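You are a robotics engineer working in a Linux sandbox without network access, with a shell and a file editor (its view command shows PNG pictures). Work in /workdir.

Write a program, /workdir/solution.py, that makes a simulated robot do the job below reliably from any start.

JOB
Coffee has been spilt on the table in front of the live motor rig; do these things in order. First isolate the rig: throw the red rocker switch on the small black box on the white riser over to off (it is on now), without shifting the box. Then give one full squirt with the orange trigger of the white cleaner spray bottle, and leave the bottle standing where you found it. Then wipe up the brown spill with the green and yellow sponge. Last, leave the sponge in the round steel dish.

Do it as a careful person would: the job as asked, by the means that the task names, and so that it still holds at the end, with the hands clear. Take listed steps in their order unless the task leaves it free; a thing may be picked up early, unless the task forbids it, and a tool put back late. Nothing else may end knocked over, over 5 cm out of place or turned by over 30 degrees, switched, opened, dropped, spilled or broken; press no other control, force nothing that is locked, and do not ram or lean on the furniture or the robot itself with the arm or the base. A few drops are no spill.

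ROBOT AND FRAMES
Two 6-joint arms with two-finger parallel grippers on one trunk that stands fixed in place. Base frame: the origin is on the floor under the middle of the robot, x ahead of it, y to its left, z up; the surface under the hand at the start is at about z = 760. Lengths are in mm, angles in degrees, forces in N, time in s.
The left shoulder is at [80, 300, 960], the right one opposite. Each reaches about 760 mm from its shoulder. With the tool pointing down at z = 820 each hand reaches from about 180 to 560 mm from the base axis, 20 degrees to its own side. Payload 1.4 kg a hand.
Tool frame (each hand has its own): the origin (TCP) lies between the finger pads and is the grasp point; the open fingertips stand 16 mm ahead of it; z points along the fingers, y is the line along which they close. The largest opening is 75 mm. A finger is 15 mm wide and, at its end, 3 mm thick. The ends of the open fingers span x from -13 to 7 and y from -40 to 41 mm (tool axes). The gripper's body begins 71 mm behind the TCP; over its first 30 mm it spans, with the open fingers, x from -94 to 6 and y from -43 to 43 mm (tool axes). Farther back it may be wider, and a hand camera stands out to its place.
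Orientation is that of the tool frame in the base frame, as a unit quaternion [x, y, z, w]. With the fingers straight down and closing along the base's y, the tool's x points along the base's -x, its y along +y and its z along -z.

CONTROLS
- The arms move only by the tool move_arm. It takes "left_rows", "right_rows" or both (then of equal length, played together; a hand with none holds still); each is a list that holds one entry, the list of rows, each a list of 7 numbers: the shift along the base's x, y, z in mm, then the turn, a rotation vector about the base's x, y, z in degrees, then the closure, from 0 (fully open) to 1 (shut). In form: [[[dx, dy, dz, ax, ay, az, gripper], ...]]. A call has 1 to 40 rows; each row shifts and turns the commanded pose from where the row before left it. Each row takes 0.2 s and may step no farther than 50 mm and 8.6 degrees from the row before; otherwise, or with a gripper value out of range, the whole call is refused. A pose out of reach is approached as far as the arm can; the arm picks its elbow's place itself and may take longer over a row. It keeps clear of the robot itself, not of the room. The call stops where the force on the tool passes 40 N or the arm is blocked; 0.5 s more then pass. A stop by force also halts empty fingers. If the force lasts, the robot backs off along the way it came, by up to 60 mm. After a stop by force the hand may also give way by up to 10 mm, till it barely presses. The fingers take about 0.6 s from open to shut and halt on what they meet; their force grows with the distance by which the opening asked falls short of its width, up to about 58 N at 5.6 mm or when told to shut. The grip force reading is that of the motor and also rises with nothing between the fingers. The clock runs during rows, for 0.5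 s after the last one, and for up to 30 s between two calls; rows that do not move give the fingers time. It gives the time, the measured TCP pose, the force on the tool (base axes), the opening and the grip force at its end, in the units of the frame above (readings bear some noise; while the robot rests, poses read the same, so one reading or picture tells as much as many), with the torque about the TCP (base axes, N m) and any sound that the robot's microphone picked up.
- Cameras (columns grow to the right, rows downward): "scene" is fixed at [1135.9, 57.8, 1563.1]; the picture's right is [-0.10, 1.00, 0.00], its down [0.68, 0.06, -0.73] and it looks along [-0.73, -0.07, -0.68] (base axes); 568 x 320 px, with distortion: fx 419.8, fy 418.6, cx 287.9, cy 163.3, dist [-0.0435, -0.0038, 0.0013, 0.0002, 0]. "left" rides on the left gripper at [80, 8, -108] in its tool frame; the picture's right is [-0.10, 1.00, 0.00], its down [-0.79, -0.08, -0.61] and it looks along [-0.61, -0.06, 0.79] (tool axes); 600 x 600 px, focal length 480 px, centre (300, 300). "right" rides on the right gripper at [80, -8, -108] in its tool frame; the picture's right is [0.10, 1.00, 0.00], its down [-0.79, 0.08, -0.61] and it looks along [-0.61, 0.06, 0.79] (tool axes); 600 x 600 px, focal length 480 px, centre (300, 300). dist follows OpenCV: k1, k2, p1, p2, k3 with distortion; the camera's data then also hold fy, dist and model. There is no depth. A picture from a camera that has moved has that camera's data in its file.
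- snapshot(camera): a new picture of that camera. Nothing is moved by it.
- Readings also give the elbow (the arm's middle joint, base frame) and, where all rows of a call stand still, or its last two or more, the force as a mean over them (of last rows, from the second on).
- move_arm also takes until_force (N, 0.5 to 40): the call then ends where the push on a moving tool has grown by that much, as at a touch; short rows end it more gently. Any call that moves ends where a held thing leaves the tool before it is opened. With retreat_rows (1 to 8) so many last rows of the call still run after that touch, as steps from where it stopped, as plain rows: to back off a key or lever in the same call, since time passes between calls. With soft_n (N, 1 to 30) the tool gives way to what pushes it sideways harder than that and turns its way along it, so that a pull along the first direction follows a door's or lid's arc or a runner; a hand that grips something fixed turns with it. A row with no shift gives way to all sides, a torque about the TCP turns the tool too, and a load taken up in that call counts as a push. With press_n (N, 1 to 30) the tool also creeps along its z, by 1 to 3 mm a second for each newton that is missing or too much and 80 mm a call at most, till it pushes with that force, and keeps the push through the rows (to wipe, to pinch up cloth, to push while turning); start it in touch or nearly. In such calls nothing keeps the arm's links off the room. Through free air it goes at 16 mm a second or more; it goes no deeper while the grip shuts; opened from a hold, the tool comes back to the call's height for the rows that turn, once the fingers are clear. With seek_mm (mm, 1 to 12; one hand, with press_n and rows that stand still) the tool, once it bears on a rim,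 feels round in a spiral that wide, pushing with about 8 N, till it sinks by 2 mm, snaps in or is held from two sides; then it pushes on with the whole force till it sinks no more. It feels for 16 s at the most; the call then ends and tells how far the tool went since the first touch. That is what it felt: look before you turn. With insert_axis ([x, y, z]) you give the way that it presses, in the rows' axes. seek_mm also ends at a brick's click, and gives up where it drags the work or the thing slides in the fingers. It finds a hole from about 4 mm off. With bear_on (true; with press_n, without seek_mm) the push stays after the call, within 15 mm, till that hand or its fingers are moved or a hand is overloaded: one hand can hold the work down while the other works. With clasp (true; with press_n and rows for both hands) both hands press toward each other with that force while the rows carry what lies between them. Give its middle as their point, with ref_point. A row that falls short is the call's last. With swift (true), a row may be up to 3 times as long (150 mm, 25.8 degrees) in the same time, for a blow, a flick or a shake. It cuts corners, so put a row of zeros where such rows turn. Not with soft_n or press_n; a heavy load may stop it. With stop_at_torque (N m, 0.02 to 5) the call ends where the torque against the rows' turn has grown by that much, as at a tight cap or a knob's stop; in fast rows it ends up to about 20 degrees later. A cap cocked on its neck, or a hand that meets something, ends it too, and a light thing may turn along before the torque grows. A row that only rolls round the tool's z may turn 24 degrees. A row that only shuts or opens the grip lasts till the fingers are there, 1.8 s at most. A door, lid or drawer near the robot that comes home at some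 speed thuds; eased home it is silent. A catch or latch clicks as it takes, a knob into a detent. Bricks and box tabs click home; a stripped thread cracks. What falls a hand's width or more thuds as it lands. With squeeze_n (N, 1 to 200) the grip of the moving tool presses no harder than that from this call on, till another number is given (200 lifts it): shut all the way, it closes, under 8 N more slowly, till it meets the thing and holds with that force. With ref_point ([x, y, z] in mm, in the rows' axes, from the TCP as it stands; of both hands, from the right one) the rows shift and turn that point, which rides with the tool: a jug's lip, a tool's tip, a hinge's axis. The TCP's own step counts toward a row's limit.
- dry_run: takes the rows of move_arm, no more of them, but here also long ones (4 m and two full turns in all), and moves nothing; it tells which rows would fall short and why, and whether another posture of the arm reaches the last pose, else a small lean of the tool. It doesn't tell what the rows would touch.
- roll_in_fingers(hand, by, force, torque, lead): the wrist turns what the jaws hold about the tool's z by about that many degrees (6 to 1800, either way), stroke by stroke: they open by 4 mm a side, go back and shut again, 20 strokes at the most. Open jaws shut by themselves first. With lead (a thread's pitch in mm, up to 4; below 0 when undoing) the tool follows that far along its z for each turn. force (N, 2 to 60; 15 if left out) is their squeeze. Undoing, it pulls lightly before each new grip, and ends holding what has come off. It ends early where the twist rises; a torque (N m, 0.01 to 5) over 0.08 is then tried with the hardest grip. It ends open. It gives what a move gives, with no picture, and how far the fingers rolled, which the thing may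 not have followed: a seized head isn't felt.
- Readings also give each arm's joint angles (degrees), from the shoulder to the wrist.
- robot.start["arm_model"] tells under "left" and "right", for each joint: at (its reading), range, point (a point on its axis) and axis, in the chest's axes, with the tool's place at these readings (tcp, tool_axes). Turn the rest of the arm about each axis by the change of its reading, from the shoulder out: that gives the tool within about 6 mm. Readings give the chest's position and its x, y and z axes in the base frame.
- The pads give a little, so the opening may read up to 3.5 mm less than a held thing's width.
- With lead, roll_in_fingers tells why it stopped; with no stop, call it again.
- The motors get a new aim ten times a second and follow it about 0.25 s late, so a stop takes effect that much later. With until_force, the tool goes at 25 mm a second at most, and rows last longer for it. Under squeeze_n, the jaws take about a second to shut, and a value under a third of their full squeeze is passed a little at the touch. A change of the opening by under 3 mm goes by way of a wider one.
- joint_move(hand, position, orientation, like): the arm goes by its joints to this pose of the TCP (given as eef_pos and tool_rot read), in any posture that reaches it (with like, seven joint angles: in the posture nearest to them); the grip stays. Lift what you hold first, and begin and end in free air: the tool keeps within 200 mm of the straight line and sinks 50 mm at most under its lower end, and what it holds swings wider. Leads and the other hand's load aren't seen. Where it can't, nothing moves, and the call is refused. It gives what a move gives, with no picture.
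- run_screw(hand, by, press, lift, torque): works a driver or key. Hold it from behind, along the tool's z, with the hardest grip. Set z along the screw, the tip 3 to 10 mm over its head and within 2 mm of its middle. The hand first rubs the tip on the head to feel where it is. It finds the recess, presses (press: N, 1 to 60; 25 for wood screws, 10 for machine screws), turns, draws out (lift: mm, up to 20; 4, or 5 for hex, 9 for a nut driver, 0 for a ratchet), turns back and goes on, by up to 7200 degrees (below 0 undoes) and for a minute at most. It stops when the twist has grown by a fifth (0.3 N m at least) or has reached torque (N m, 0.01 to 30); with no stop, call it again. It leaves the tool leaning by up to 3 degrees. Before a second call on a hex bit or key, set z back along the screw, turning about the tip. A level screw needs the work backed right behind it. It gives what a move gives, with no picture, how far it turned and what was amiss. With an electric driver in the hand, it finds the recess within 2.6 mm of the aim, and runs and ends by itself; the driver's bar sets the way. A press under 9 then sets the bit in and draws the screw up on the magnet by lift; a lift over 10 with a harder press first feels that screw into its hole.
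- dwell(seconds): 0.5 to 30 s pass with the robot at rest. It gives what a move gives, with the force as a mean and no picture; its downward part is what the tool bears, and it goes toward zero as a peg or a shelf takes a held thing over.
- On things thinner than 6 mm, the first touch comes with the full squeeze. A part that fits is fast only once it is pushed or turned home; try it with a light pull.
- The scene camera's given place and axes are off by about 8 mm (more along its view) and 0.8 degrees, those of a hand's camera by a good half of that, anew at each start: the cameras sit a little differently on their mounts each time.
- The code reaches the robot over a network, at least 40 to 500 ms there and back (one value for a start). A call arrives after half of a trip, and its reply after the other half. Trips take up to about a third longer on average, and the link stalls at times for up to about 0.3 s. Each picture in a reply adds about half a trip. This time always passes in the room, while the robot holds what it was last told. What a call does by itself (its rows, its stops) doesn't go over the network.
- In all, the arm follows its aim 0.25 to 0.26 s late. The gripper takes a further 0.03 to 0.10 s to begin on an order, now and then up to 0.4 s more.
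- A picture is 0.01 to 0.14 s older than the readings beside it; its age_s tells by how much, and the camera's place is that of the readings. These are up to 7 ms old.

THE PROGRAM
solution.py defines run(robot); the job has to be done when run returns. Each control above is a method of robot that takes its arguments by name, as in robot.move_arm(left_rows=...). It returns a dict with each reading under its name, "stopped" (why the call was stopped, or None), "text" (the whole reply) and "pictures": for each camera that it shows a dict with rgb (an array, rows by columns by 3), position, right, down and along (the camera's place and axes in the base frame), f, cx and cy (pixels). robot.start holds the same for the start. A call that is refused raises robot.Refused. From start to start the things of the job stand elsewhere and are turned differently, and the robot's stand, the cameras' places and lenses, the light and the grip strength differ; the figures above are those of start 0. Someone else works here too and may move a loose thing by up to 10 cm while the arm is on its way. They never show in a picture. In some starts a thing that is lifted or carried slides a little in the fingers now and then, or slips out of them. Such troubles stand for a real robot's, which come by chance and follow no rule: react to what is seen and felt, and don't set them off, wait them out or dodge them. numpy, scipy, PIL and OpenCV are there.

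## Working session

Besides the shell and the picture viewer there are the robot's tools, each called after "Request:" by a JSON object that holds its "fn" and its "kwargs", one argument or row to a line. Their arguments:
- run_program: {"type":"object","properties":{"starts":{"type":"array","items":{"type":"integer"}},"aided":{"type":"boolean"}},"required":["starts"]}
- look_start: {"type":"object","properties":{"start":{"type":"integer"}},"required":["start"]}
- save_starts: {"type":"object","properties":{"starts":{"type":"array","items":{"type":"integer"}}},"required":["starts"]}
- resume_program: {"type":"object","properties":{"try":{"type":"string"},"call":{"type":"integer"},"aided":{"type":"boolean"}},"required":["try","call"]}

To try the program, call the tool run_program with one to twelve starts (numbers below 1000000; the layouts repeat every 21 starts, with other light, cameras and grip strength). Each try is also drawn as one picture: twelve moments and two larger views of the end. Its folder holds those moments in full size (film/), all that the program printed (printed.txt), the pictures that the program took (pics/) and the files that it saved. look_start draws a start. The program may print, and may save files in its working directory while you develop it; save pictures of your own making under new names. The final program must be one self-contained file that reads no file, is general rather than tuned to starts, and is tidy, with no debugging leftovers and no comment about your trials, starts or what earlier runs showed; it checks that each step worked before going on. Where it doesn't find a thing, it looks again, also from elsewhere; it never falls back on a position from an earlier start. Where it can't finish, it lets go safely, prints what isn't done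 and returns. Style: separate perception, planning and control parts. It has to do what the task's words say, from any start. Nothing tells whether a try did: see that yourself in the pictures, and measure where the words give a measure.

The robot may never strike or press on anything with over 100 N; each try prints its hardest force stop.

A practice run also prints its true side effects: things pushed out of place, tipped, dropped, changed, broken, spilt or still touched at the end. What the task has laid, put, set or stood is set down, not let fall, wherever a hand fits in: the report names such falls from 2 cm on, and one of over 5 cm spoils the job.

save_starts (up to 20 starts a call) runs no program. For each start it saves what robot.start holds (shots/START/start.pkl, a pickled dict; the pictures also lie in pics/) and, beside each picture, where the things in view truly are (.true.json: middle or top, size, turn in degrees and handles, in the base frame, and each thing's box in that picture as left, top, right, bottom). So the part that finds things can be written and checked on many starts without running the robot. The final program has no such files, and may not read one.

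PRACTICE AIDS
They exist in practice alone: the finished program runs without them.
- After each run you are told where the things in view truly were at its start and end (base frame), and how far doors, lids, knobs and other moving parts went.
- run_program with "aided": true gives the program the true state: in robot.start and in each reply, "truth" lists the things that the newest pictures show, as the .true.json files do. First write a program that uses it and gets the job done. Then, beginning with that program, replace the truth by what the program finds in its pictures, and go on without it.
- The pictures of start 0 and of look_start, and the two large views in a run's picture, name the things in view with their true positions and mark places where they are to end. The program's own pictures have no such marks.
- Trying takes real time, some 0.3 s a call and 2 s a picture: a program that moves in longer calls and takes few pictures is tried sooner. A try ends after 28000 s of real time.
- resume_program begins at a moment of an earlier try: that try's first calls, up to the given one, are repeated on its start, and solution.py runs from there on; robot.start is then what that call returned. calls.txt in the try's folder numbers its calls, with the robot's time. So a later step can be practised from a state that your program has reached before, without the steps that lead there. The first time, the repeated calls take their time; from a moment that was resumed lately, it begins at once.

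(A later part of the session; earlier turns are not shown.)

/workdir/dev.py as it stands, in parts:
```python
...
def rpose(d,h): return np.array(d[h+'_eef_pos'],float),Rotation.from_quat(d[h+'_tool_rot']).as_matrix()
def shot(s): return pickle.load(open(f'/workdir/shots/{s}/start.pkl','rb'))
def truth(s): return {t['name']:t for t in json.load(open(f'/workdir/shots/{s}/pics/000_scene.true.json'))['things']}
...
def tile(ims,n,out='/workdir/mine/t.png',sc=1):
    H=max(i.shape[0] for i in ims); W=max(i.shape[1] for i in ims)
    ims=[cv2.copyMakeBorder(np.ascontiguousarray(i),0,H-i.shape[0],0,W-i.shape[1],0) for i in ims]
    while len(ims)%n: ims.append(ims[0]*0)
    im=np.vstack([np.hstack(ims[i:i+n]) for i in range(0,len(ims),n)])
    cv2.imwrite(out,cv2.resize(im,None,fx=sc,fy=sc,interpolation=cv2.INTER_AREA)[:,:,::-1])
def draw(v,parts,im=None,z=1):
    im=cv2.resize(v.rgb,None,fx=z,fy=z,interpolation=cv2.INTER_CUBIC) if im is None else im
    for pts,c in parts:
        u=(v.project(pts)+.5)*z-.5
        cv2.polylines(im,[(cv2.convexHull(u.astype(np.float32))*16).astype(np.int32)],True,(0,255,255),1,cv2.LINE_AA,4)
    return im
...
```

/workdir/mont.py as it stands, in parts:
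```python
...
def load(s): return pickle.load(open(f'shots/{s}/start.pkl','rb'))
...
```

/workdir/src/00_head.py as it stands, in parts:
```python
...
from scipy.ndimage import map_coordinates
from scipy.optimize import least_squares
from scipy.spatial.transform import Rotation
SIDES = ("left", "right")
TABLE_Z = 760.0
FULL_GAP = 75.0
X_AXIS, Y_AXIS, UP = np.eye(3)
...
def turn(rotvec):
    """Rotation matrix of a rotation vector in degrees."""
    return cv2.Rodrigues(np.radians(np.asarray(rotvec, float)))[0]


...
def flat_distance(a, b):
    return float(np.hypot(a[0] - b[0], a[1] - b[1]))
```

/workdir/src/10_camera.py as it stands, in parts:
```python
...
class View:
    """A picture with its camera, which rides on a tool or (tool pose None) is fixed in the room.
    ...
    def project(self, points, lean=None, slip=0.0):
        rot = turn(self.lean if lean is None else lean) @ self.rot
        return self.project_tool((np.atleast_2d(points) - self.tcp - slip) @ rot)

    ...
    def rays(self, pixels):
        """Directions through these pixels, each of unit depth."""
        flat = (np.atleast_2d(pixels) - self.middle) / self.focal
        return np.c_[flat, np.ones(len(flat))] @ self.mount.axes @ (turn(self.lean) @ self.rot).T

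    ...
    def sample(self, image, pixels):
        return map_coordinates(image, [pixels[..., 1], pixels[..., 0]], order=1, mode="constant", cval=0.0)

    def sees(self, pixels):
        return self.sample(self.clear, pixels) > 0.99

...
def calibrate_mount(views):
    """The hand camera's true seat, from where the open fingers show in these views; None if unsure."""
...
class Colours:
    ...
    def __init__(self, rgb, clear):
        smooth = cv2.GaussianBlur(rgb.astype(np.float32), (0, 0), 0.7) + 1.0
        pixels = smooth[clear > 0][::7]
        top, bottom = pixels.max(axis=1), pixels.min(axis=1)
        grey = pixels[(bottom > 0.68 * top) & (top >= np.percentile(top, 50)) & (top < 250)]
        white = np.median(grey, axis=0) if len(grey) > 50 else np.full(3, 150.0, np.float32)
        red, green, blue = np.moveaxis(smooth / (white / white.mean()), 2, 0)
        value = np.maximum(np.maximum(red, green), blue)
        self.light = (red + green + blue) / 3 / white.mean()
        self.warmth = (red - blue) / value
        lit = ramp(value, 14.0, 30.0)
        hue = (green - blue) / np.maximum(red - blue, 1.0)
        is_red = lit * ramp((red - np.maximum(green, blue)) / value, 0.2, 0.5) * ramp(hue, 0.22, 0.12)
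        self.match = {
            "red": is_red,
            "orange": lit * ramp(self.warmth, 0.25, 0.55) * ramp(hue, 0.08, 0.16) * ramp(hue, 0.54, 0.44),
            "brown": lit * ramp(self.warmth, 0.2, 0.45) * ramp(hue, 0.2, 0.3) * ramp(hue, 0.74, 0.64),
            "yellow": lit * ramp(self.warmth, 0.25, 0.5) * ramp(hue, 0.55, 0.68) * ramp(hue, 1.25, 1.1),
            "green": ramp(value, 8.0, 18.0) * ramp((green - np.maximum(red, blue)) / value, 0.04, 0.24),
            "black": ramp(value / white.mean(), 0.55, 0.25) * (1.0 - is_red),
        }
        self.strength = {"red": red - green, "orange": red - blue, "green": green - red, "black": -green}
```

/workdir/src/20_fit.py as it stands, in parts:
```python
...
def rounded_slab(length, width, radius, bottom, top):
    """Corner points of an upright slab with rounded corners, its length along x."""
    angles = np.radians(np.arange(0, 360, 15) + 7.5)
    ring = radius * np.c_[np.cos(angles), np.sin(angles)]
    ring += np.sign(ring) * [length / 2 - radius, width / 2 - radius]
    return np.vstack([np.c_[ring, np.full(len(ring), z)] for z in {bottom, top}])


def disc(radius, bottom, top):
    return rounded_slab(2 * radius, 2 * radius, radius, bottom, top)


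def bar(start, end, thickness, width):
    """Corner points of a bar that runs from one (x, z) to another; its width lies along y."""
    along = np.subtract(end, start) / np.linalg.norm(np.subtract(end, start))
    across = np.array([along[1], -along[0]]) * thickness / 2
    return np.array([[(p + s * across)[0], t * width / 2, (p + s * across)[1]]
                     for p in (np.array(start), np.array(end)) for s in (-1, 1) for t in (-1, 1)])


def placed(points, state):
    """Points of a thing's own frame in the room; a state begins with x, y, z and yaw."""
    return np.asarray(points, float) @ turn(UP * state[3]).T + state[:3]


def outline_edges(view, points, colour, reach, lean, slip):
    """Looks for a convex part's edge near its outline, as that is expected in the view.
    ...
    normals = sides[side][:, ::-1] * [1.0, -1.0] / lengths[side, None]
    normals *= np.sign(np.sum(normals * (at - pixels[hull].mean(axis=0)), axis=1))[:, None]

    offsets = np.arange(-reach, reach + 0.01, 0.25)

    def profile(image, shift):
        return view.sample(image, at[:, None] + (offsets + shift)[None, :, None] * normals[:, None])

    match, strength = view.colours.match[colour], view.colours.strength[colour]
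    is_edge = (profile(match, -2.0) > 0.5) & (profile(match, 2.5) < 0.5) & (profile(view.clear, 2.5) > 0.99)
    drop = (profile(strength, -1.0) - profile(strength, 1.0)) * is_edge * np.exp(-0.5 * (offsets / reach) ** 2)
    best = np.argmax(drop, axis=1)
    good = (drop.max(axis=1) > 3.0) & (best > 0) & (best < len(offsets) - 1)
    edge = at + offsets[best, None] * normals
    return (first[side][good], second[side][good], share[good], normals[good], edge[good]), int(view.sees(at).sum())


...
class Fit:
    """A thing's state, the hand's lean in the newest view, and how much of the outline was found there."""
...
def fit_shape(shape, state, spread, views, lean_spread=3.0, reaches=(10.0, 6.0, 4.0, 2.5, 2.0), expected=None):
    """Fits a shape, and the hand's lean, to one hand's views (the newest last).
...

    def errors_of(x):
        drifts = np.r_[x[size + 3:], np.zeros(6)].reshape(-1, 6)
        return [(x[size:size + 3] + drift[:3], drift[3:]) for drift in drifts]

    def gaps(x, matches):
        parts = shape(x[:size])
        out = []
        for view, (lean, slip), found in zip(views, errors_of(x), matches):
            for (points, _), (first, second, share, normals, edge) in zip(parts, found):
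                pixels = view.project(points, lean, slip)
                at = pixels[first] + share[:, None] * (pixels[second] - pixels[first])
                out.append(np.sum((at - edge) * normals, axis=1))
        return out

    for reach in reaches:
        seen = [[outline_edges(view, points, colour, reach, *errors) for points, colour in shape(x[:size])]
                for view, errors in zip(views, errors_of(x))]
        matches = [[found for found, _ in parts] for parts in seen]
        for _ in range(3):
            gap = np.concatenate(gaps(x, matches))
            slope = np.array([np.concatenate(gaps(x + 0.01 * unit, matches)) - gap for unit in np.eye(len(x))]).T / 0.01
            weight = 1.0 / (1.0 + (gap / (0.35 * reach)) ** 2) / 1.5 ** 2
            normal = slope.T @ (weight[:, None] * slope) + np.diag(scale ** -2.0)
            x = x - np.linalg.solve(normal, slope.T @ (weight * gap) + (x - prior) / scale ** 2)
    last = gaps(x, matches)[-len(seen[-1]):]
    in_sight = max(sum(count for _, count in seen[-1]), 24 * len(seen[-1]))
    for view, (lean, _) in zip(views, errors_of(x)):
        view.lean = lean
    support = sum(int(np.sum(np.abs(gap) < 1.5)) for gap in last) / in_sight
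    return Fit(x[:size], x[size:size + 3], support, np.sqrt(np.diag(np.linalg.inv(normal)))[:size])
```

```bash
cd /workdir; python3 - <<'E'
import re
s=open('src/20_fit.py').read()
s=s.replace('''    match, strength = view.colours.match[colour], view.colours.strength[colour]
    is_edge = (profile(match, -2.0) > 0.5) & (profile(match, 2.5) < 0.5) & (profile(view.clear, 2.5) > 0.99)
    drop = (profile(strength, -1.0) - profile(strength, 1.0)) * is_edge * np.exp(-0.5 * (offsets / reach) ** 2)
''','''    drop = profile(view.colours.strength[colour], -1.0) - profile(view.colours.strength[colour], 1.0)
    if colour in view.colours.match:
        drop *= (profile(view.colours.match[colour], -2.0) > 0.5) & (profile(view.colours.match[colour], 2.5) < 0.5)
    else:
        drop = np.abs(drop)
    drop *= (np.minimum(profile(view.clear, 2.5), profile(view.clear, -2.0)) > 0.99) * np.exp(-0.5 * (offsets / reach) ** 2)
''')
open('src/20_fit.py','w').write(s)
s=open('src/10_camera.py').read()
s=s.replace('''        self.strength = {"red": red - green, "orange": red - blue, "green": green - red, "black": -green}''','''        self.strength = {"red": red - green, "orange": red - blue, "green": green - red, "black": -green,
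                         "steel": 70.0 * np.log(green + 10.0)}''')
open('src/10_camera.py','w').write(s)
E
cat > src/30_things.py <<'E'
# ======================================================================================
# Perception: the things of the job
# ======================================================================================

def colour_peaks(view, colour, count=12):
    """Pixels at the middles of the thickest patches of a colour."""
    mask = (view.colours.match[colour] * view.clear > 0.5).astype(np.uint8)
    depth = cv2.GaussianBlur(cv2.distanceTransform(mask, cv2.DIST_L2, 5), (0, 0), 1.5)
    peaks = []
    while len(peaks) < count and depth.max() > 1.5:
        row, column = np.unravel_index(np.argmax(depth), depth.shape)
        thickness = depth[row, column]
        _, labels = cv2.connectedComponents((depth > 0.7 * thickness).astype(np.uint8))
        rows, columns = np.nonzero(labels == labels[row, column])
        peaks.append([columns.mean(), rows.mean()])
        depth[cv2.dilate((labels == labels[row, column]).astype(np.uint8), None, iterations=int(thickness) + 1) > 0] = 0
    return np.reshape(peaks, (-1, 2))


def along_rays(view, pixels, low, high):
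    """Points on the rays through these pixels that lie between two levels and near the robot."""
    points = (view.eye + view.rays(pixels)[:, None] * np.geomspace(70.0, 900.0, 60)[:, None]).reshape(-1, 3)
    return points[(points[:, 2] > low) & (points[:, 2] < high) & (np.hypot(points[:, 0], points[:, 1]) < WORK_RADIUS)]


def best_states(view, places, yaws, probes, count=3):
    """Of all these places at all these yaws, the few distinct ones at which the probes fit best.

    A probe is (points in the thing's frame, colour, 1 if it must show there or -1 if it must not).
    """
    states, scores = [], []
    for yaw in yaws if len(places) else ():
        score = 0.0
        for points, colour, wanted in probes:
            spots = places[:, None] + np.asarray(points, float) @ turn(UP * yaw).T
            pixels = view.project(spots.reshape(-1, 3)).reshape(len(places), -1, 2)
            shown = (2.0 * view.sample(view.colours.match[colour], pixels) - 1.0) * view.sample(view.clear, pixels)
            score += wanted * shown.mean(axis=1) / len(probes)
        states.append(np.c_[places, np.full(len(places), yaw)])
        scores.append(score)
    if not states:
        return []
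    states, scores, chosen = np.vstack(states), np.concatenate(scores), []
    while len(chosen) < count and scores.max() > 0.35:
        chosen.append(states[np.argmax(scores)])
        scores[np.linalg.norm(states - chosen[-1], axis=1) < 30.0] = -1.0
    return chosen


def grid(*ranges):
    return np.array(list(product(*ranges)), float)


class Switch:
    """The rocker on its box. State: the pivot, the yaw of the box's length, and the angle by which
    the rocker's end in that direction is raised."""
    name = "switch"
    level = None
    period = 180.0
    spread = (30.0, 30.0, 30.0, 15.0, 12.0)
    least_support = 0.35
    rocker = rounded_slab(26.9, 14.7, 1.4, -0.2, 5.0)
    box = np.vstack([rounded_slab(70.0, 32.0, 4.7, -18.3, -3.5), rounded_slab(66.0, 28.0, 2.7, -20.3, -1.5)])
    probes = [(grid((-10, -5, 0, 5, 10), (-4, 4), (0,)), "red", 1),
              (grid((-19, 19), (-4, 4), (-5,)), "red", -1),
              (grid((-30, -21, 21, 30), (-11, 11), (-10, -18)), "black", 1),
              (grid((-48, 48), (-14, 0, 14), (-24,)), "black", -1)]

    def parts(self, state):
        return [(placed(self.rocker @ turn(-Y_AXIS * state[4]).T, state), "red"), (placed(self.box, state), "black")]

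    def guesses(self, view):
        places = along_rays(view, colour_peaks(view, "red"), TABLE_Z + 50.0, TABLE_Z + 200.0)
        return [np.r_[state - [0, 0, 3.0, 0], 0.0] for state in best_states(view, places, range(0, 180, 12), self.probes)]


class Bottle:
    """The orange parts of the spray head. State: the middle of the collar, and the nozzle's yaw."""
    name = "bottle"
    level = TABLE_Z + 219.0
    period = 360.0
    spread = (30.0, 30.0, 6.0, 20.0)
    least_support = 0.4
    pieces = (disc(16.6, -8.5, 8.5), bar((35.7, 27.8), (43.9, 2.6), 7.4, 13.7),
              bar((43.9, 2.6), (41.5, -16.7), 5.5, 13.7), bar((46.0, 41.5), (57.6, 41.5), 15.0, 15.0))
    probes = [(grid((-11, 0, 11), (0,), (-4, 4)), "orange", 1),
              ([(39, 0, 18), (41, 0, 11), (43.5, 0, 3), (43, 0, -5), (42, 0, -12)], "orange", 1),
              (grid((50, 55), (0,), (38, 45)), "orange", 1),
              ([(-24, 0, 0), (27, 0, 0), (0, 0, -26), (0, 0, 32), (20, 0, 42), (58, 0, 0), (68, 0, 42)], "orange", -1)]

    def parts(self, state):
        return [(placed(piece, state), "orange") for piece in self.pieces]

    def guesses(self, view):
        places = along_rays(view, colour_peaks(view, "orange"), self.level - 45.0, self.level + 45.0)
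        return best_states(view, places, range(0, 360, 10), self.probes)


class Sponge:
    """The sponge's green top. State: its middle, and the yaw of its length."""
    name = "sponge"
    length, width, height = 91.0, 61.0, 32.0
    level = TABLE_Z + height
    period = 180.0
    spread = (30.0, 30.0, 6.0, 20.0)
    least_support = 0.55
    top = rounded_slab(length, width, 8.3, 0.0, 0.0)
    probes = [(grid((-37, -18, 0, 18, 37), (-23, 0, 23), (0,)), "green", 1),
              (np.vstack([grid((-55, 55), (-22, 0, 22), (0,)), grid((-36, 0, 36), (-40, 40), (0,))]), "green", -1)]

    def parts(self, state):
        return [(placed(self.top, state), "green")]

    def guesses(self, view):
        places = along_rays(view, colour_peaks(view, "green", 3), self.level - 40.0, self.level + 40.0)
        places = (places[:, None] + grid(range(-24, 25, 8), range(-24, 25, 8), (0,))).reshape(-1, 3)
        return best_states(view, places, range(0, 180, 10), self.probes, 2)


class Dish:
    """The dish's rim. State: its middle, and a yaw that means nothing."""
    name = "dish"
    radius, height = 75.0, 42.0
    level = TABLE_Z + height
    period = 1.0
    spread = (30.0, 30.0, 6.0, 1.0)
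    least_support = 0.55
    rim = disc(radius, 0.0, 0.0)

    def parts(self, state):
        return [(placed(self.rim, state), "steel")]

    def guesses(self, view, pitch=2.0):
        """Looks for rings of edges in the picture as it would show from straight above."""
        xs, ys = np.arange(100.0, WORK_RADIUS, pitch), np.arange(-WORK_RADIUS, WORK_RADIUS, pitch)
        spots = np.stack([*np.meshgrid(xs, ys), np.full((len(ys), len(xs)), self.level)], axis=-1)
        pixels = view.project(spots.reshape(-1, 3)).reshape(len(ys), len(xs), 2)
        shade = view.sample(cv2.GaussianBlur(view.colours.strength["steel"], (0, 0), 1.0), pixels)
        plain = view.clear * (np.abs(view.colours.warmth) < 0.3) * (view.colours.match["green"] < 0.5)
        usable = cv2.erode(view.sample(plain.astype(np.float32), pixels), np.ones((3, 3), np.uint8)) > 0.99
        slope = cv2.Sobel(shade, cv2.CV_32F, 1, 0) + 1j * cv2.Sobel(shade, cv2.CV_32F, 0, 1)
        edges = usable * slope ** 2 / (np.abs(slope) ** 2 + 15.0 ** 2)
        span = np.arange(-1.3 * self.radius, 1.3 * self.radius, pitch)
        offset = (span - span.mean())[None, :] + 1j * (span - span.mean())[:, None]
        scales = np.arange(0.86, 1.15, 0.035)
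        scores = []
        for scale in scales:
            ring = np.exp(-0.5 * ((np.abs(offset) - scale * self.radius) / 2.0) ** 2)
            scores.append(fftconvolve(edges, ring * np.exp(-2j * np.angle(offset)) / ring.sum(), "same").real)
        scores, chosen = np.array(scores), []
        while len(chosen) < 3 and scores.max() > 0.15:
            k, row, column = np.unravel_index(np.argmax(scores), scores.shape)
            chosen.append(np.r_[view.eye + (spots[row, column] - view.eye) / scales[k], 0.0])
            scores[:, np.linalg.norm(spots - spots[row, column], axis=2) < 12.0] = 0.0
        return chosen


SWITCH, BOTTLE, SPONGE, DISH = Switch(), Bottle(), Sponge(), Dish()


def fit_thing(thing, state, views, **options):
    expected = np.array(state, float)
    if thing.level is not None:
        expected[2] = thing.level
    return fit_shape(thing.parts, state, thing.spread, views, expected=expected, **options)


def find(thing, view, hints=()):
    """The best fit of a thing in one view, or None if the view doesn't show it."""
    lean, fits = view.lean, []
    for state in [*hints, *thing.guesses(view)]:
        fits.append(fit_thing(thing, state, [view]))
        view.lean = lean
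    fits = [fit for fit in fits if fit.support >= thing.least_support]
    return max(fits, key=lambda fit: fit.support, default=None)
E
sed -i 's/^from scipy.optimize import least_squares/from scipy.optimize import least_squares\nfrom scipy.signal import fftconvolve/; s/^FULL_GAP = 75.0/WORK_RADIUS = 850.0\nFULL_GAP = 75.0/' src/00_head.py
cat > t_find.py <<'E'
from dev import *
import time
names={'switch':'red motor switch','bottle':'kitchen cleaner spray','sponge':'sponge','dish':'steel parts dish'}
def allviews(folder):
    s,l=pickle.load(open(folder+'/log.pkl','rb')); st=int(folder.split('start')[1]); d0=shot(st); T=truth(st)
    m={h:calibrate_mount([View(d0['pictures'][h],rpose(d0,h))]) for h in SIDES}; d=dict(s); out=[]
    for e in l:
        d={**d,**e[1]}
        T={**T,**{t['name']:t for t in e[1].get('truth',[])}}
        for h in SIDES:
            if h in e[1].get('pictures',{}): out.append((h,View(e[1]['pictures'][h],rpose(d,h),m[h],d[h+'_finger_gap']),T))
    return out
def tpos(th,T):
    p=np.array(T[names[th.name]]['centre'],float); p[2]=th.level or 876; return p
if __name__=='__main__':
  th=globals()[sys.argv[1]]; ims=[]
  for f in sorted(glob.glob('runs/00[3-8]*')):
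    out=[]
    for k,(h,v,T) in enumerate(allviews(f)):
        p=tpos(th,T); vis=v.sees(v.project(p))[0]
        t=time.time(); r=find(th,v); t=time.time()-t
        if r is None:
            if vis: out.append(f'{k}:MISS'); ims.append(v.rgb)
        else:
            e=np.linalg.norm(r.state[:3]-p); out.append(f'{k}:{"FALSE " if e>50 else ""}{e:.0f}/{r.support:.2f}'+(f'/{r.state[4]*np.sin(np.radians(r.state[3])):.0f}' if th is SWITCH else ''))
            if e>50: v.lean=r.lean; ims.append(draw(v,th.parts(r.state)))
    print(f[5:],' '.join(out),f'{t:.2f}s')
  if ims: tile(ims[:24],6,sc=.45)
E
python3 t_find.py SWITCH; cp mine/t.png mine/m1.png; python3 t_find.py BOTTLE; cp mine/t.png mine/m2.png
```

```text
003_start0 4:15/0.90/11 5:14/0.56/11 6:FALSE 109/0.65/-1 7:19/0.82/9 8:11/0.81/10 0.08s
004_start1 2:13/0.84/9 3:9/0.84/8 4:6/0.82/11 5:4/0.86/11 6:3/0.76/12 7:5/0.68/11 8:6/0.67/11 9:FALSE 81/0.45/1 10:FALSE 59/0.36/0 11:FALSE 193/0.46/-9 12:FALSE 58/0.44/1 13:FALSE 60/0.42/-0 14:6/0.54/1 15:7/0.57/1 16:FALSE 98/0.64/0 17:11/0.84/9 18:5/0.83/10 19:4/0.88/10 0.10s
005_start1 0:4/0.85/10 1:5/0.85/10 2:FALSE 107/0.70/0 3:FALSE 112/0.60/-0 4:FALSE 114/0.60/-1 5:FALSE 117/0.57/-1 6:FALSE 154/0.68/1 7:FALSE 101/0.61/-0 8:FALSE 167/0.59/0 9:FALSE 137/0.64/-0 10:FALSE 130/0.58/-0 11:FALSE 153/0.69/1 12:FALSE 112/0.64/-2 13:25/0.92/8 0.00s
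006_start1 2:24/0.92/8 4:24/0.91/8 6:24/0.91/8 8:23/0.91/8 10:23/0.89/8 12:23/0.91/8 0.07s
007_start1 0:24/0.91/8 2:FALSE 116/0.65/-0 4:FALSE 385/0.53/-8 6:FALSE 118/0.69/-0 8:FALSE 395/0.53/-0 10:FALSE 303/0.53/-8 0.09s
008_start12 2:MISS 3:25/0.86/6 5:37/0.90/10 6:21/0.90/9 7:27/0.90/9 8:FALSE 208/0.53/-5 9:FALSE 244/0.57/1 0.10s
008_start15 3:9/0.85/8 5:FALSE 484/0.46/-3 6:18/0.89/10 7:19/0.84/8 0.10s
008_start17 2:38/0.90/7 3:17/0.90/7 5:38/0.91/10 6:46/0.93/9 7:45/0.91/9 8:FALSE 459/0.46/-5 0.09s
008_start2 2:23/0.92/8 3:20/0.86/8 5:34/0.90/10 6:18/0.90/10 7:11/0.91/10 0.00s
008_start20 2:12/0.89/9 3:16/0.91/10 5:FALSE 130/0.62/-6 6:15/0.92/10 7:18/0.70/-1 8:FALSE 467/0.46/0 9:FALSE 463/0.39/0 0.08s
008_start5 2:17/0.90/6 3:29/0.82/7 5:30/0.91/10 6:27/0.91/9 7:20/0.88/9 8:FALSE 474/0.46/0 9:FALSE 466/0.38/0 0.09s
008_start6 0:FALSE 484/0.41/-0 2:16/0.89/9 3:15/0.84/8 5:FALSE 57/0.88/12 6:24/0.90/10 7:30/0.89/9 8:FALSE 206/0.45/18 0.09s
008_start8 2:22/0.83/7 3:15/0.85/7 5:13/0.89/8 6:20/0.83/9 7:13/0.84/8 8:FALSE 445/0.44/-1 9:FALSE 438/0.40/-0 0.09s
003_start0 7:20/0.87 8:20/0.72 0.17s
004_start1 3:8/0.82 17:7/0.87 18:7/0.76 19:6/0.44 0.16s
005_start1 0:6/0.44 1:6/0.43 2:6/0.68 3:5/0.58 4:MISS 5:MISS 6:MISS 7:MISS 8:MISS 9:MISS 10:MISS 11:7/0.47 12:7/0.68 0.00s
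006_start1  0.12s
007_start1  0.09s
008_start12 3:8/0.84 7:FALSE 77/0.46 0.00s
008_start15 3:6/0.81 7:8/0.45 0.00s
008_start17 2:14/0.84 3:6/0.67 7:14/0.54 0.00s
008_start2 3:7/0.85 7:FALSE 113/0.47 0.00s
008_start20 3:4/0.82 7:35/0.67 0.00s
008_start5 3:15/0.82 7:FALSE 140/0.47 0.00s
008_start6 3:12/0.85 7:12/0.67 0.00s
008_start8 3:4/0.82 7:FALSE 92/0.56 0.00s
```

View /workdir/mine/m1.png

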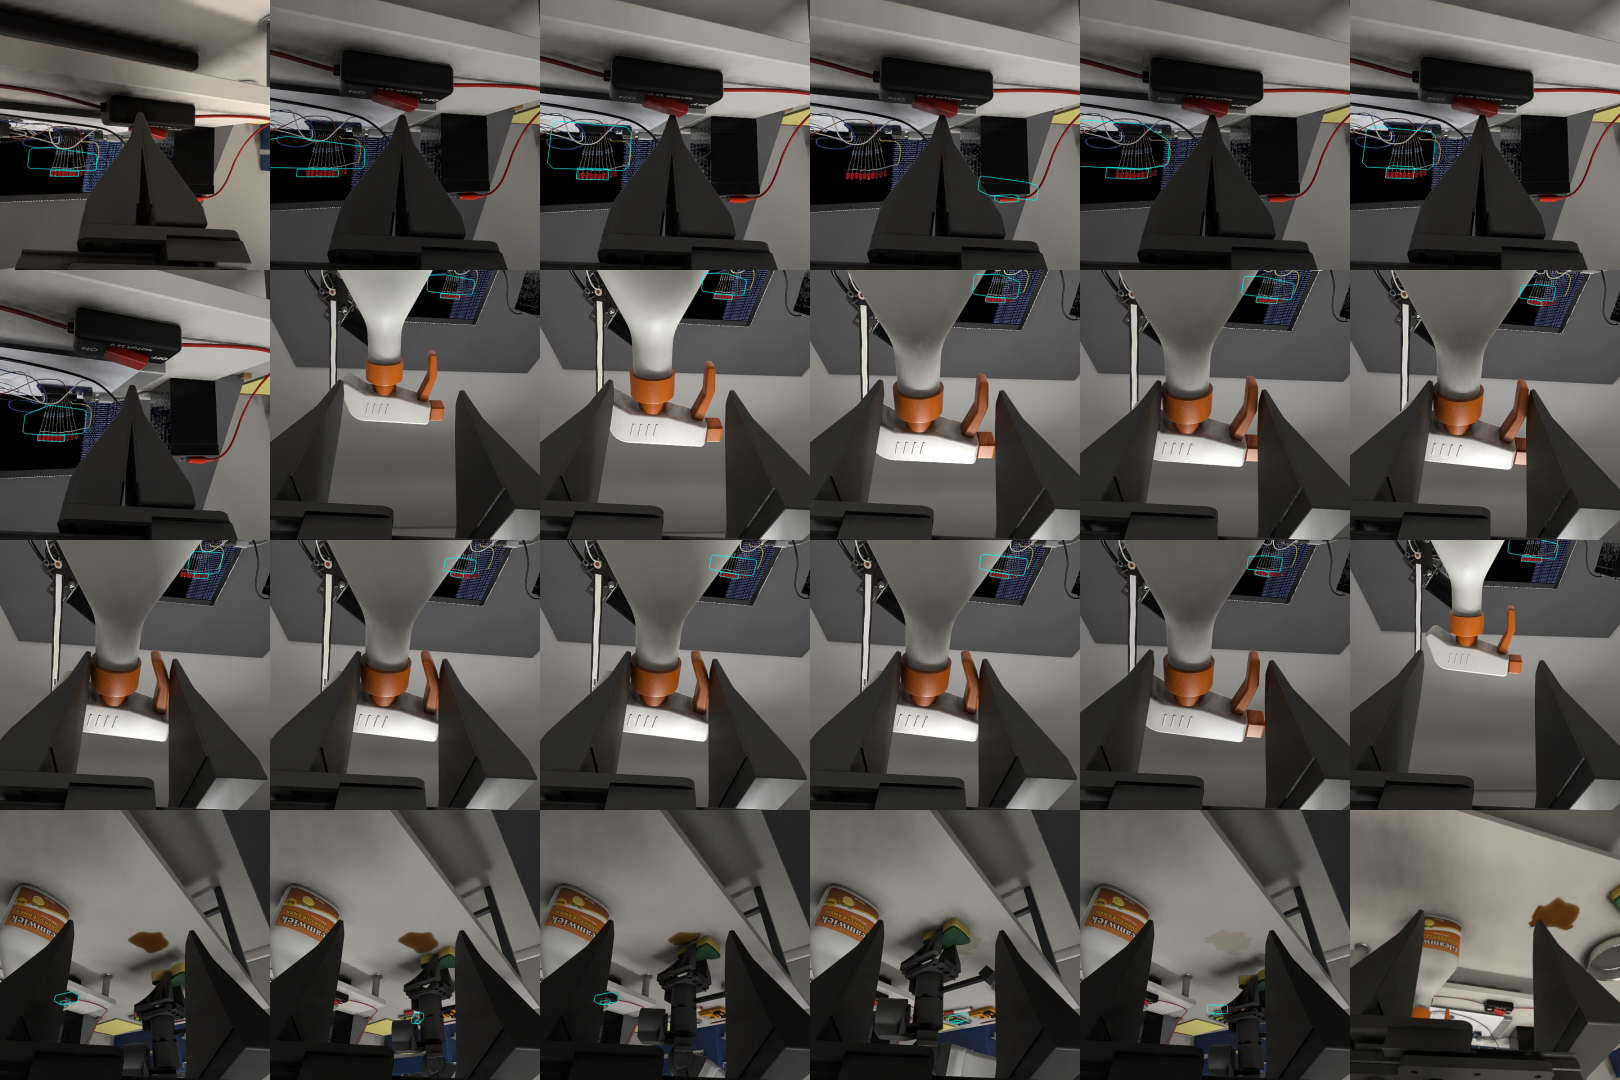

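View /workdir/mine/m2.png

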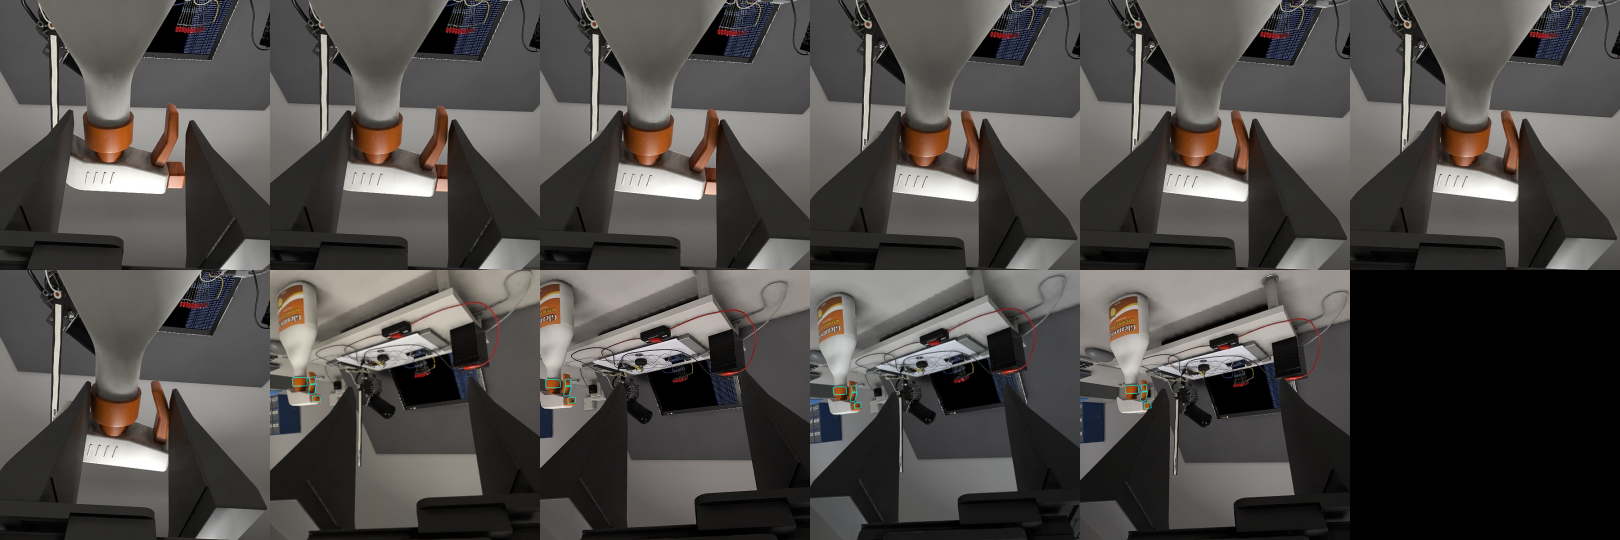

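```bash
cd /workdir; python3 - <<'E'
s=open('src/20_fit.py').read()
s=s.replace('''    last = gaps(x, matches)[-len(seen[-1]):]
    in_sight = max(sum(count for _, count in seen[-1]), 24 * len(seen[-1]))
    for view, (lean, _) in zip(views, errors_of(x)):
        view.lean = lean
    support = sum(int(np.sum(np.abs(gap) < 1.5)) for gap in last) / in_sight
    return Fit(x[:size], x[size:size + 3], support, np.sqrt(np.diag(np.linalg.inv(normal)))[:size])''','''    for view, (lean, _) in zip(views, errors_of(x)):
        view.lean = lean
    found = np.array([np.sum(np.abs(gap) < 1.5) for gap in gaps(x, matches)[-len(seen[-1]):]])
    in_sight = np.array([count for _, count in seen[-1]])
    weakest = np.min((found + 4.0) / (in_sight + 4.0))
    support = np.sqrt(weakest * found.sum() / max(in_sight.sum(), 20 * len(in_sight)))
    return Fit(x[:size], x[size:size + 3], float(support), np.sqrt(np.diag(np.linalg.inv(normal)))[:size])''')
s=s.replace('''        for view, (lean, slip), found in zip(views, errors_of(x), matches):''','''        for view, grain, (lean, slip), found in zip(views, grains, errors_of(x), matches):''')
s=s.replace('''out.append(np.sum((at - edge) * normals, axis=1))''','''out.append(np.sum((at - edge) * normals, axis=1) / grain)''')
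s=s.replace('''    def errors_of(x):''','''    grains = [max(1.0, 0.5 * view.focal[0] / np.linalg.norm(state[:3] - view.eye)) for view in views]

    def errors_of(x):''')
s=s.replace('''        seen = [[outline_edges(view, points, colour, reach, *errors) for points, colour in shape(x[:size])]
                for view, errors in zip(views, errors_of(x))]''','''        seen = [[outline_edges(view, points, colour, reach * grain, *errors) for points, colour in shape(x[:size])]
                for view, grain, errors in zip(views, grains, errors_of(x))]''')
open('src/20_fit.py','w').write(s)
E
python3 t_find.py SWITCH | cut -c1-260;  python3 t_find.py BOTTLE; python3 t_find.py SPONGE; cp mine/t.png mine/m1.png; python3 t_find.py DISH; cp mine/t.png mine/m2.png
```

```text
003_start0 4:15/0.84/11 5:14/0.49/11 6:FALSE 113/0.52/0 7:19/0.75/9 8:11/0.74/10 0.08s
004_start1 2:13/0.77/9 3:9/0.77/8 4:6/0.74/11 5:4/0.83/11 6:3/0.75/12 7:4/0.63/11 8:6/0.61/11 9:6/0.62/9 10:7/0.50/-3 11:8/0.51/-3 12:8/0.52/-1 13:8/0.56/-2 14:10/0.65/3 15:7/0.66/1 16:6/0.62/9 17:11/0.77/9 18:5/0.79/10 19:4/0.83/10 0.08s
005_start1 0:4/0.82/10 1:5/0.82/10 2:FALSE 107/0.57/0 3:FALSE 112/0.46/-0 4:FALSE 114/0.46/-1 5:FALSE 111/0.42/-9 6:FALSE 154/0.59/1 7:FALSE 101/0.58/-0 8:FALSE 167/0.49/0 9:FALSE 139/0.50/0 10:FALSE 141/0.53/0 11:FALSE 153/0.60/1 12:FALSE 135/0.48/-0 13:25/0.
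006_start1 2:24/0.88/8 4:24/0.87/8 6:24/0.87/8 8:23/0.87/8 10:23/0.84/8 12:23/0.87/8 0.07s
007_start1 0:24/0.87/8 2:FALSE 116/0.79/-0 6:FALSE 89/0.82/-0 0.07s
008_start12 2:MISS 3:25/0.81/6 5:37/0.85/10 6:21/0.85/9 7:27/0.85/9 8:FALSE 225/0.51/-4 9:FALSE 244/0.46/1 0.08s
008_start15 3:9/0.79/8 6:18/0.84/10 7:19/0.77/8 0.08s
008_start17 2:38/0.85/7 3:17/0.85/7 5:38/0.85/10 6:46/0.90/9 7:45/0.87/9 0.07s
008_start2 2:23/0.88/8 3:20/0.81/8 5:34/0.85/10 6:18/0.85/10 7:11/0.87/10 0.00s
008_start20 2:12/0.84/9 3:16/0.87/10 5:FALSE 135/0.45/-5 6:15/0.88/10 7:18/0.57/-1 0.07s
008_start5 2:17/0.85/6 3:29/0.74/7 5:30/0.87/10 6:27/0.87/9 7:20/0.82/9 0.07s
008_start6 2:16/0.84/9 3:15/0.77/8 5:FALSE 57/0.84/12 6:24/0.85/10 7:30/0.84/9 0.08s
008_start8 2:22/0.76/7 3:15/0.79/7 5:13/0.84/8 6:20/0.76/9 7:13/0.77/8 0.07s
003_start0 7:20/0.84 8:20/0.63 0.14s
004_start1 3:8/0.79 17:7/0.84 18:7/0.82 19:6/0.79 0.13s
005_start1 0:6/0.77 1:6/0.77 2:6/0.59 3:6/0.66 4:9/0.57 5:8/0.54 6:10/0.51 7:MISS 8:MISS 9:MISS 10:MISS 11:7/0.65 12:6/0.58 13:FALSE 64/0.50 0.00s
006_start1 2:FALSE 61/0.50 10:FALSE 62/0.52 12:FALSE 62/0.55 0.10s
007_start1  0.08s
008_start12 3:8/0.77 7:FALSE 77/0.43 0.00s
008_start15 3:6/0.75 7:8/0.68 0.00s
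008_start17 2:9/0.80 3:6/0.59 7:MISS 0.00s
008_start2 3:7/0.79 7:FALSE 113/0.43 0.00s
008_start20 3:4/0.72 7:35/0.54 0.00s
008_start5 3:14/0.78 7:FALSE 140/0.43 0.00s
008_start6 3:12/0.78 7:15/0.58 0.00s
008_start8 3:4/0.77 7:FALSE 92/0.45 0.00s
003_start0 0:41/0.56 2:38/0.97 3:20/1.00 4:38/1.00 0.00s
004_start1  0.00s
005_start1 13:46/0.96 14:11/1.00 15:7/0.68 16:7/1.00 17:6/1.00 18:6/0.89 19:4/0.63 20:MISS 21:MISS 0.17s
006_start1 0:6/1.00 1:MISS 3:MISS 5:MISS 6:MISS 7:MISS 8:MISS 9:MISS 10:MISS 11:MISS 12:FALSE 114/0.93 0.05s
007_start1 1:MISS 2:FALSE 98/0.85 3:2/0.64 4:FALSE 96/0.71 5:8/0.61 6:MISS 7:7/0.55 8:MISS 9:MISS 10:MISS 0.04s
008_start12 4:20/1.00 6:10/1.00 0.00s
008_start15 0:13/0.97 2:46/1.00 4:21/1.00 5:23/1.00 6:24/1.00 0.00s
008_start17 2:FALSE 52/1.00 4:25/1.00 5:26/1.00 6:47/1.00 8:34/0.80 0.00s
008_start2 4:24/0.98 6:14/1.00 0.00s
008_start20 2:31/0.81 4:26/1.00 6:22/1.00 0.00s
008_start5 2:44/1.00 4:21/1.03 5:20/1.00 6:19/1.00 8:22/0.97 0.00s
008_start6 2:30/1.00 4:25/1.00 5:16/1.00 6:26/1.00 0.00s
008_start8 0:6/0.97 4:18/1.00 5:MISS 6:21/1.00 8:11/0.86 0.00s
003_start0 0:12/0.94 3:9/1.00 4:FALSE 375/0.74 5:FALSE 452/0.73 6:FALSE 510/0.72 7:FALSE 441/0.70 8:FALSE 780/0.60 0.19s
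004_start1 0:3/0.97 1:FALSE 565/0.72 2:FALSE 823/0.83 3:FALSE 468/0.74 4:FALSE 457/0.70 6:FALSE 518/0.60 7:FALSE 508/0.66 8:FALSE 511/0.62 9:FALSE 536/0.70 10:FALSE 532/0.66 11:FALSE 511/0.74 12:FALSE 509/0.76 13:FALSE 530/0.68 14:FALSE 509/0.74 15:FALSE 526/0.70 16:FALSE 514/0.62 17:FALSE 497/0.74 18:FALSE 512/0.84 19:FALSE 598/0.70 0.20s
005_start1 0:FALSE 598/0.66 1:FALSE 597/0.66 13:FALSE 431/0.76 14:8/0.71 0.18s
006_start1 0:FALSE 164/0.56 2:FALSE 433/0.78 4:FALSE 432/0.76 6:FALSE 430/0.70 8:FALSE 432/0.74 10:FALSE 498/0.70 12:FALSE 433/0.76 0.20s
007_start1 0:FALSE 431/0.76 2:FALSE 423/0.84 4:FALSE 431/0.84 6:FALSE 358/0.80 8:FALSE 343/0.70 10:FALSE 422/0.80 0.17s
008_start12 0:12/0.88 1:FALSE 428/0.71 2:41/0.96 3:FALSE 451/0.62 4:12/0.96 5:17/0.98 6:13/0.98 7:FALSE 391/0.64 8:7/0.90 9:3/1.00 0.20s
008_start15 0:14/0.78 2:39/0.95 3:FALSE 602/0.86 4:39/0.89 5:11/1.00 6:45/0.90 7:FALSE 727/0.71 8:5/0.98 9:4/0.97 0.17s
008_start17 0:30/0.62 2:FALSE 570/0.62 3:FALSE 725/0.58 4:13/0.79 5:41/1.00 6:FALSE 822/0.76 7:FALSE 1232/0.62 8:FALSE 50/0.74 9:14/0.75 0.17s
008_start2 0:MISS 1:FALSE 525/0.73 2:FALSE 422/0.68 3:FALSE 664/0.78 4:39/0.88 5:9/1.00 6:45/0.89 7:FALSE 822/0.88 8:4/1.00 9:7/0.87 0.18s
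008_start20 0:6/0.95 2:FALSE 572/0.66 3:FALSE 915/0.64 4:6/0.96 5:FALSE 509/0.89 6:FALSE 564/0.66 7:FALSE 772/0.88 8:4/0.94 9:3/1.00 0.18s
008_start5 0:2/1.00 1:FALSE 600/0.76 2:FALSE 490/0.82 3:FALSE 786/0.60 4:8/0.89 5:FALSE 456/0.86 6:FALSE 1049/0.91 7:FALSE 582/0.62 8:4/0.96 9:3/0.96 0.19s
008_start6 0:22/0.55 1:FALSE 438/0.60 2:6/1.00 3:FALSE 285/0.74 4:19/0.94 5:40/0.84 6:32/0.87 7:FALSE 592/0.76 8:8/0.94 9:5/0.97 0.20s
008_start8 0:4/1.00 2:FALSE 558/0.76 3:FALSE 783/0.88 4:7/1.00 5:15/0.94 6:FALSE 714/0.80 7:FALSE 851/0.82 8:4/0.96 9:3/0.95 0.17s
```

```bash
cd /workdir; python3 - <<'E'
s=open('src/30_things.py').read()
old=s[s.index("        span = np.arange(-1.3"):s.index("        scores, chosen = np.array(scores), []")]
new='''        span = np.arange(-1.6 * self.radius, 1.6 * self.radius + pitch, pitch)
        offset = (span - span.mean())[None, :] + 1j * (span - span.mean())[:, None]
        around = (np.abs(offset) > 1.25 * self.radius) & (np.abs(offset) < 1.6 * self.radius)
        middle = np.abs(offset) < 0.3 * self.radius
        busy = view.sample(view.clear, pixels) * np.maximum(np.abs(edges), view.sample(view.colours.match["black"], pixels))
        clutter = fftconvolve(busy, around / around.sum() + 0.5 * middle / middle.sum(), "same")
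        scales = np.arange(0.86, 1.15, 0.035)
        scores = []
        for scale in scales:
            ring = np.exp(-0.5 * ((np.abs(offset) - scale * self.radius) / 2.0) ** 2)
            ring = ring * np.exp(-2j * np.angle(offset)) / ring.sum()
            scores.append(fftconvolve(edges, ring, "same").real - 0.5 * clutter)
'''
s=s.replace(old,new)
s=s.replace('''            scores[:, np.linalg.norm(spots''','''            self.dbg.append(scores.max())
            scores[:, np.linalg.norm(spots''').replace("        scores, chosen = np.array(scores), []","        scores, chosen = np.array(scores), []\n        self.dbg=[]").replace("scores.max() > 0.15","scores.max() > 0.03")
open('src/30_things.py','w').write(s)
E
cat > t2.py <<'E'
from t_find import *
tr=[];fa=[]
for f in sorted(glob.glob('runs/00[3-8]*')):
    out=[]
    for k,(h,v,T) in enumerate(allviews(f)):
        p=tpos(DISH,T); frac=v.sees(v.project(placed(DISH.rim,np.r_[p,0]))).mean()
        g=DISH.guesses(v)
        t=[d for s,d in zip(g,DISH.dbg) if flat_distance(s,p)<60]; fa+=[(round(d,2),f[5:],k) for s,d in zip(g,DISH.dbg) if flat_distance(s,p)>=60]
        if frac>.25: tr.append((round(frac,2),round(max(t,default=0),2),f[5:],k))
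print([(float(a),float(b)) for a,b,_,_ in sorted(tr)]); print(sorted(fa)[-8:]); print([t for t in tr if t[1]<.15])
E
python3 t2.py
```

```text
[(0.29, 0.29), (0.29, 0.3), (0.29, 0.36), (0.33, 0.24), (0.33, 0.25), (0.33, 0.46), (0.38, 0.23), (0.38, 0.32), (0.42, 0.44), (0.46, 0.26), (0.46, 0.27), (0.54, 0.26), (0.58, 0.41), (0.58, 0.44), (0.58, 0.54), (0.62, 0.3), (0.62, 0.53), (0.67, 0.67), (0.71, 0.4), (0.71, 0.41), (0.75, 0.34), (0.75, 0.4), (0.75, 0.4), (0.75, 0.42), (0.75, 0.47), (0.75, 0.54), (0.79, 0.42), (0.79, 0.46), (0.79, 0.66), (0.83, 0.35), (0.83, 0.4), (0.83, 0.54), (0.88, 0.51), (0.88, 0.54), (0.92, 0.53), (0.92, 0.54), (0.96, 0.61), (1.0, 0.5), (1.0, 0.56), (1.0, 0.56), (1.0, 0.57), (1.0, 0.57), (1.0, 0.57), (1.0, 0.58), (1.0, 0.59), (1.0, 0.6), (1.0, 0.61), (1.0, 0.62), (1.0, 0.62), (1.0, 0.63)]
[(np.float64(0.27), '004_start1', 2), (np.float64(0.27), '008_start12', 2), (np.float64(0.29), '008_start15', 3), (np.float64(0.31), '008_start17', 5), (np.float64(0.31), '008_start17', 5), (np.float64(0.32), '008_start2', 3), (np.float64(0.36), '008_start6', 4), (np.float64(0.44), '008_start15', 6)]
[]
```

```bash
cd /workdir; cat > t2.py <<'E'
from t_find import *
ims=[]
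for f in sorted(glob.glob('runs/00[3-8]*')):
    for k,(h,v,T) in enumerate(allviews(f)):
        p=tpos(DISH,T)
        g=DISH.guesses(v)
        if g and DISH.dbg[0]>.14 and flat_distance(g[0],p)>40: 
            print(f,k,round(DISH.dbg[0],2),g[0],p); ims.append(draw(v,DISH.parts(g[0])))
tile(ims[:24],6,sc=.45)
E
python3 t2.py
```

```text
runs/003_start0 1 0.22 [ 566.2 -300.6  747.4    0. ] [561. 278. 802.]
runs/003_start0 2 0.17 [ 579.2 -313.4  747.6    0. ] [561. 278. 802.]
runs/003_start0 5 0.17 [873.   80.9 777.4   0. ] [561. 278. 802.]
runs/003_start0 7 0.19 [ 697.6 -138.5  780.4    0. ] [561. 278. 802.]
runs/004_start1 1 0.18 [ 519.  -236.1  771.9    0. ] [393. 315. 802.]
runs/004_start1 2 0.27 [ 921.9 -373.4  753.2    0. ] [393. 315. 802.]
runs/004_start1 3 0.16 [825.3 116.4 781.3   0. ] [393. 315. 802.]
runs/004_start1 4 0.2 [813.6 105.7 787.5   0. ] [393. 315. 802.]
runs/004_start1 5 0.15 [ 802.9 -175.9  772.5    0. ] [393. 315. 802.]
runs/004_start1 6 0.24 [789.9 -22.3 784.3   0. ] [393. 315. 802.]
runs/004_start1 7 0.2 [783.7 127.9 796.9   0. ] [393. 315. 802.]
runs/004_start1 8 0.16 [794.  146.4 797.4   0. ] [393. 315. 802.]
runs/004_start1 9 0.15 [811.2 168.3 793.2   0. ] [393. 315. 802.]
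runs/004_start1 10 0.16 [815.6 172.6 793.4   0. ] [393. 315. 802.]
runs/004_start1 11 0.18 [819.8 176.9 793.5   0. ] [393. 315. 802.]
runs/004_start1 12 0.2 [819.7 176.9 793.6   0. ] [393. 315. 802.]
runs/004_start1 13 0.2 [821.9 179.  793.7   0. ] [393. 315. 802.]
runs/004_start1 14 0.21 [821.8 179.  793.8   0. ] [393. 315. 802.]
runs/004_start1 15 0.18 [823.8 183.1 793.9   0. ] [393. 315. 802.]
runs/004_start1 16 0.17 [794.1 142.3 797.3   0. ] [393. 315. 802.]
runs/004_start1 17 0.15 [ 806.6 -574.5  776.1    0. ] [393. 315. 802.]
runs/004_start1 18 0.16 [ 759.4 -534.3  776.8    0. ] [393. 315. 802.]
runs/004_start1 19 0.19 [ 814.9 -460.3  776.3    0. ] [393. 315. 802.]
runs/005_start1 0 0.19 [ 814.9 -460.3  776.3    0. ] [393. 315. 802.]
runs/005_start1 1 0.2 [ 814.9 -460.3  776.3    0. ] [393. 315. 802.]
runs/006_start1 2 0.2 [ 552.9 -236.3  751.3    0. ] [393. 315. 802.]
runs/006_start1 4 0.21 [ 552.9 -234.   751.3    0. ] [393. 315. 802.]
runs/006_start1 6 0.21 [ 552.9 -236.3  751.3    0. ] [393. 315. 802.]
runs/006_start1 8 0.21 [ 552.9 -236.3  751.3    0. ] [393. 315. 802.]
runs/006_start1 10 0.18 [ 552.9 -236.3  751.3    0. ] [393. 315. 802.]
runs/006_start1 12 0.2 [ 552.9 -234.   751.3    0. ] [393. 315. 802.]
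runs/007_start1 0 0.2 [ 555.2 -236.4  751.3    0. ] [393. 315. 802.]
runs/007_start1 2 0.23 [ 538.4 -225.6  756.9    0. ] [393. 315. 802.]
runs/007_start1 4 0.23 [ 538.4 -230.2  756.9    0. ] [393. 315. 802.]
runs/007_start1 6 0.23 [ 538.4 -227.8  756.9    0. ] [393. 315. 802.]
runs/007_start1 8 0.2 [ 538.4 -230.1  756.9    0. ] [393. 315. 802.]
runs/007_start1 10 0.23 [801.4 202.3 769.5   0. ] [393. 315. 802.]
runs/008_start12 1 0.17 [ 539.2 -224.6  770.9    0. ] [473. 198. 802.]
runs/008_start12 3 0.15 [ 810.1 -386.1  781.1    0. ] [473. 198. 802.]
runs/008_start12 7 0.22 [ 682. -706.  802.    0.] [473. 198. 802.]
runs/008_start15 1 0.16 [ 560.7 -178.3  769.7    0. ] [601. 250. 802.]
runs/008_start15 2 0.24 [638.7 302.1 764.    0. ] [601. 250. 802.]
runs/008_start15 3 0.29 [ 872.6 -264.8  792.     0. ] [601. 250. 802.]
runs/008_start15 5 0.57 [648.5 262.9 749.7   0. ] [601. 250. 802.]
runs/008_start15 7 0.2 [ 604.5 -232.3  755.8    0. ] [601. 250. 802.]
runs/008_start17 1 0.2 [ 470.9 -189.6  771.7    0. ] [341. 387. 802.]
runs/008_start17 2 0.18 [ 494.  -175.8  751.2    0. ] [341. 387. 802.]
runs/008_start17 4 0.54 [382.5 361.2 765.5   0. ] [341. 387. 802.]
runs/008_start17 5 0.36 [382.8 370.3 813.    0. ] [341. 387. 802.]
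runs/008_start17 7 0.21 [ 950.4 -685.4  754.8    0. ] [341. 387. 802.]
runs/008_start17 8 0.57 [379.5 402.2 772.7   0. ] [341. 387. 802.]
runs/008_start2 1 0.2 [ 538.7 -241.   771.5    0. ] [578. 277. 802.]
runs/008_start2 2 0.26 [ 549.  -223.1  750.5    0. ] [578. 277. 802.]
runs/008_start2 3 0.32 [ 904.6 -335.3  756.4    0. ] [578. 277. 802.]
runs/008_start2 7 0.22 [ 855.4 -519.1  755.5    0. ] [578. 277. 802.]
runs/008_start20 1 0.19 [ 495.1 -299.1  770.7    0. ] [326. 304. 802.]
runs/008_start20 2 0.17 [326.5 120.3 749.8   0. ] [326. 304. 802.]
runs/008_start20 6 0.19 [ 460.3 -307.5  750.     0. ] [326. 304. 802.]
runs/008_start20 7 0.18 [824.7 -56.1 768.9   0. ] [326. 304. 802.]
runs/008_start5 1 0.19 [ 516.3 -240.4  770.3    0. ] [349. 331. 802.]
runs/008_start5 2 0.22 [ 535.4 -245.3  749.1    0. ] [349. 331. 802.]
runs/008_start5 3 0.17 [ 845.1 -357.5  756.9    0. ] [349. 331. 802.]
runs/008_start5 6 0.17 [ 614.3 -583.5  812.8    0. ] [349. 331. 802.]
runs/008_start5 7 0.21 [ 756. -822.  802.    0.] [349. 331. 802.]
runs/008_start6 1 0.19 [ 520.5 -284.8  771.9    0. ] [548. 135. 802.]
runs/008_start6 3 0.21 [843.9  67.3 757.1   0. ] [548. 135. 802.]
runs/008_start6 4 0.41 [508.1 152.  790.8   0. ] [548. 135. 802.]
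runs/008_start6 5 0.58 [509.7 160.3 790.4   0. ] [548. 135. 802.]
runs/008_start8 1 0.16 [ 552.8 -173.   771.2    0. ] [407. 335. 802.]
runs/008_start8 2 0.19 [ 589.7 -180.6  750.4    0. ] [407. 335. 802.]
runs/008_start8 3 0.22 [ 830. -254.  802.    0.] [407. 335. 802.]
runs/008_start8 7 0.22 [ 826.  -938.1  756.1    0. ] [407. 335. 802.]
```

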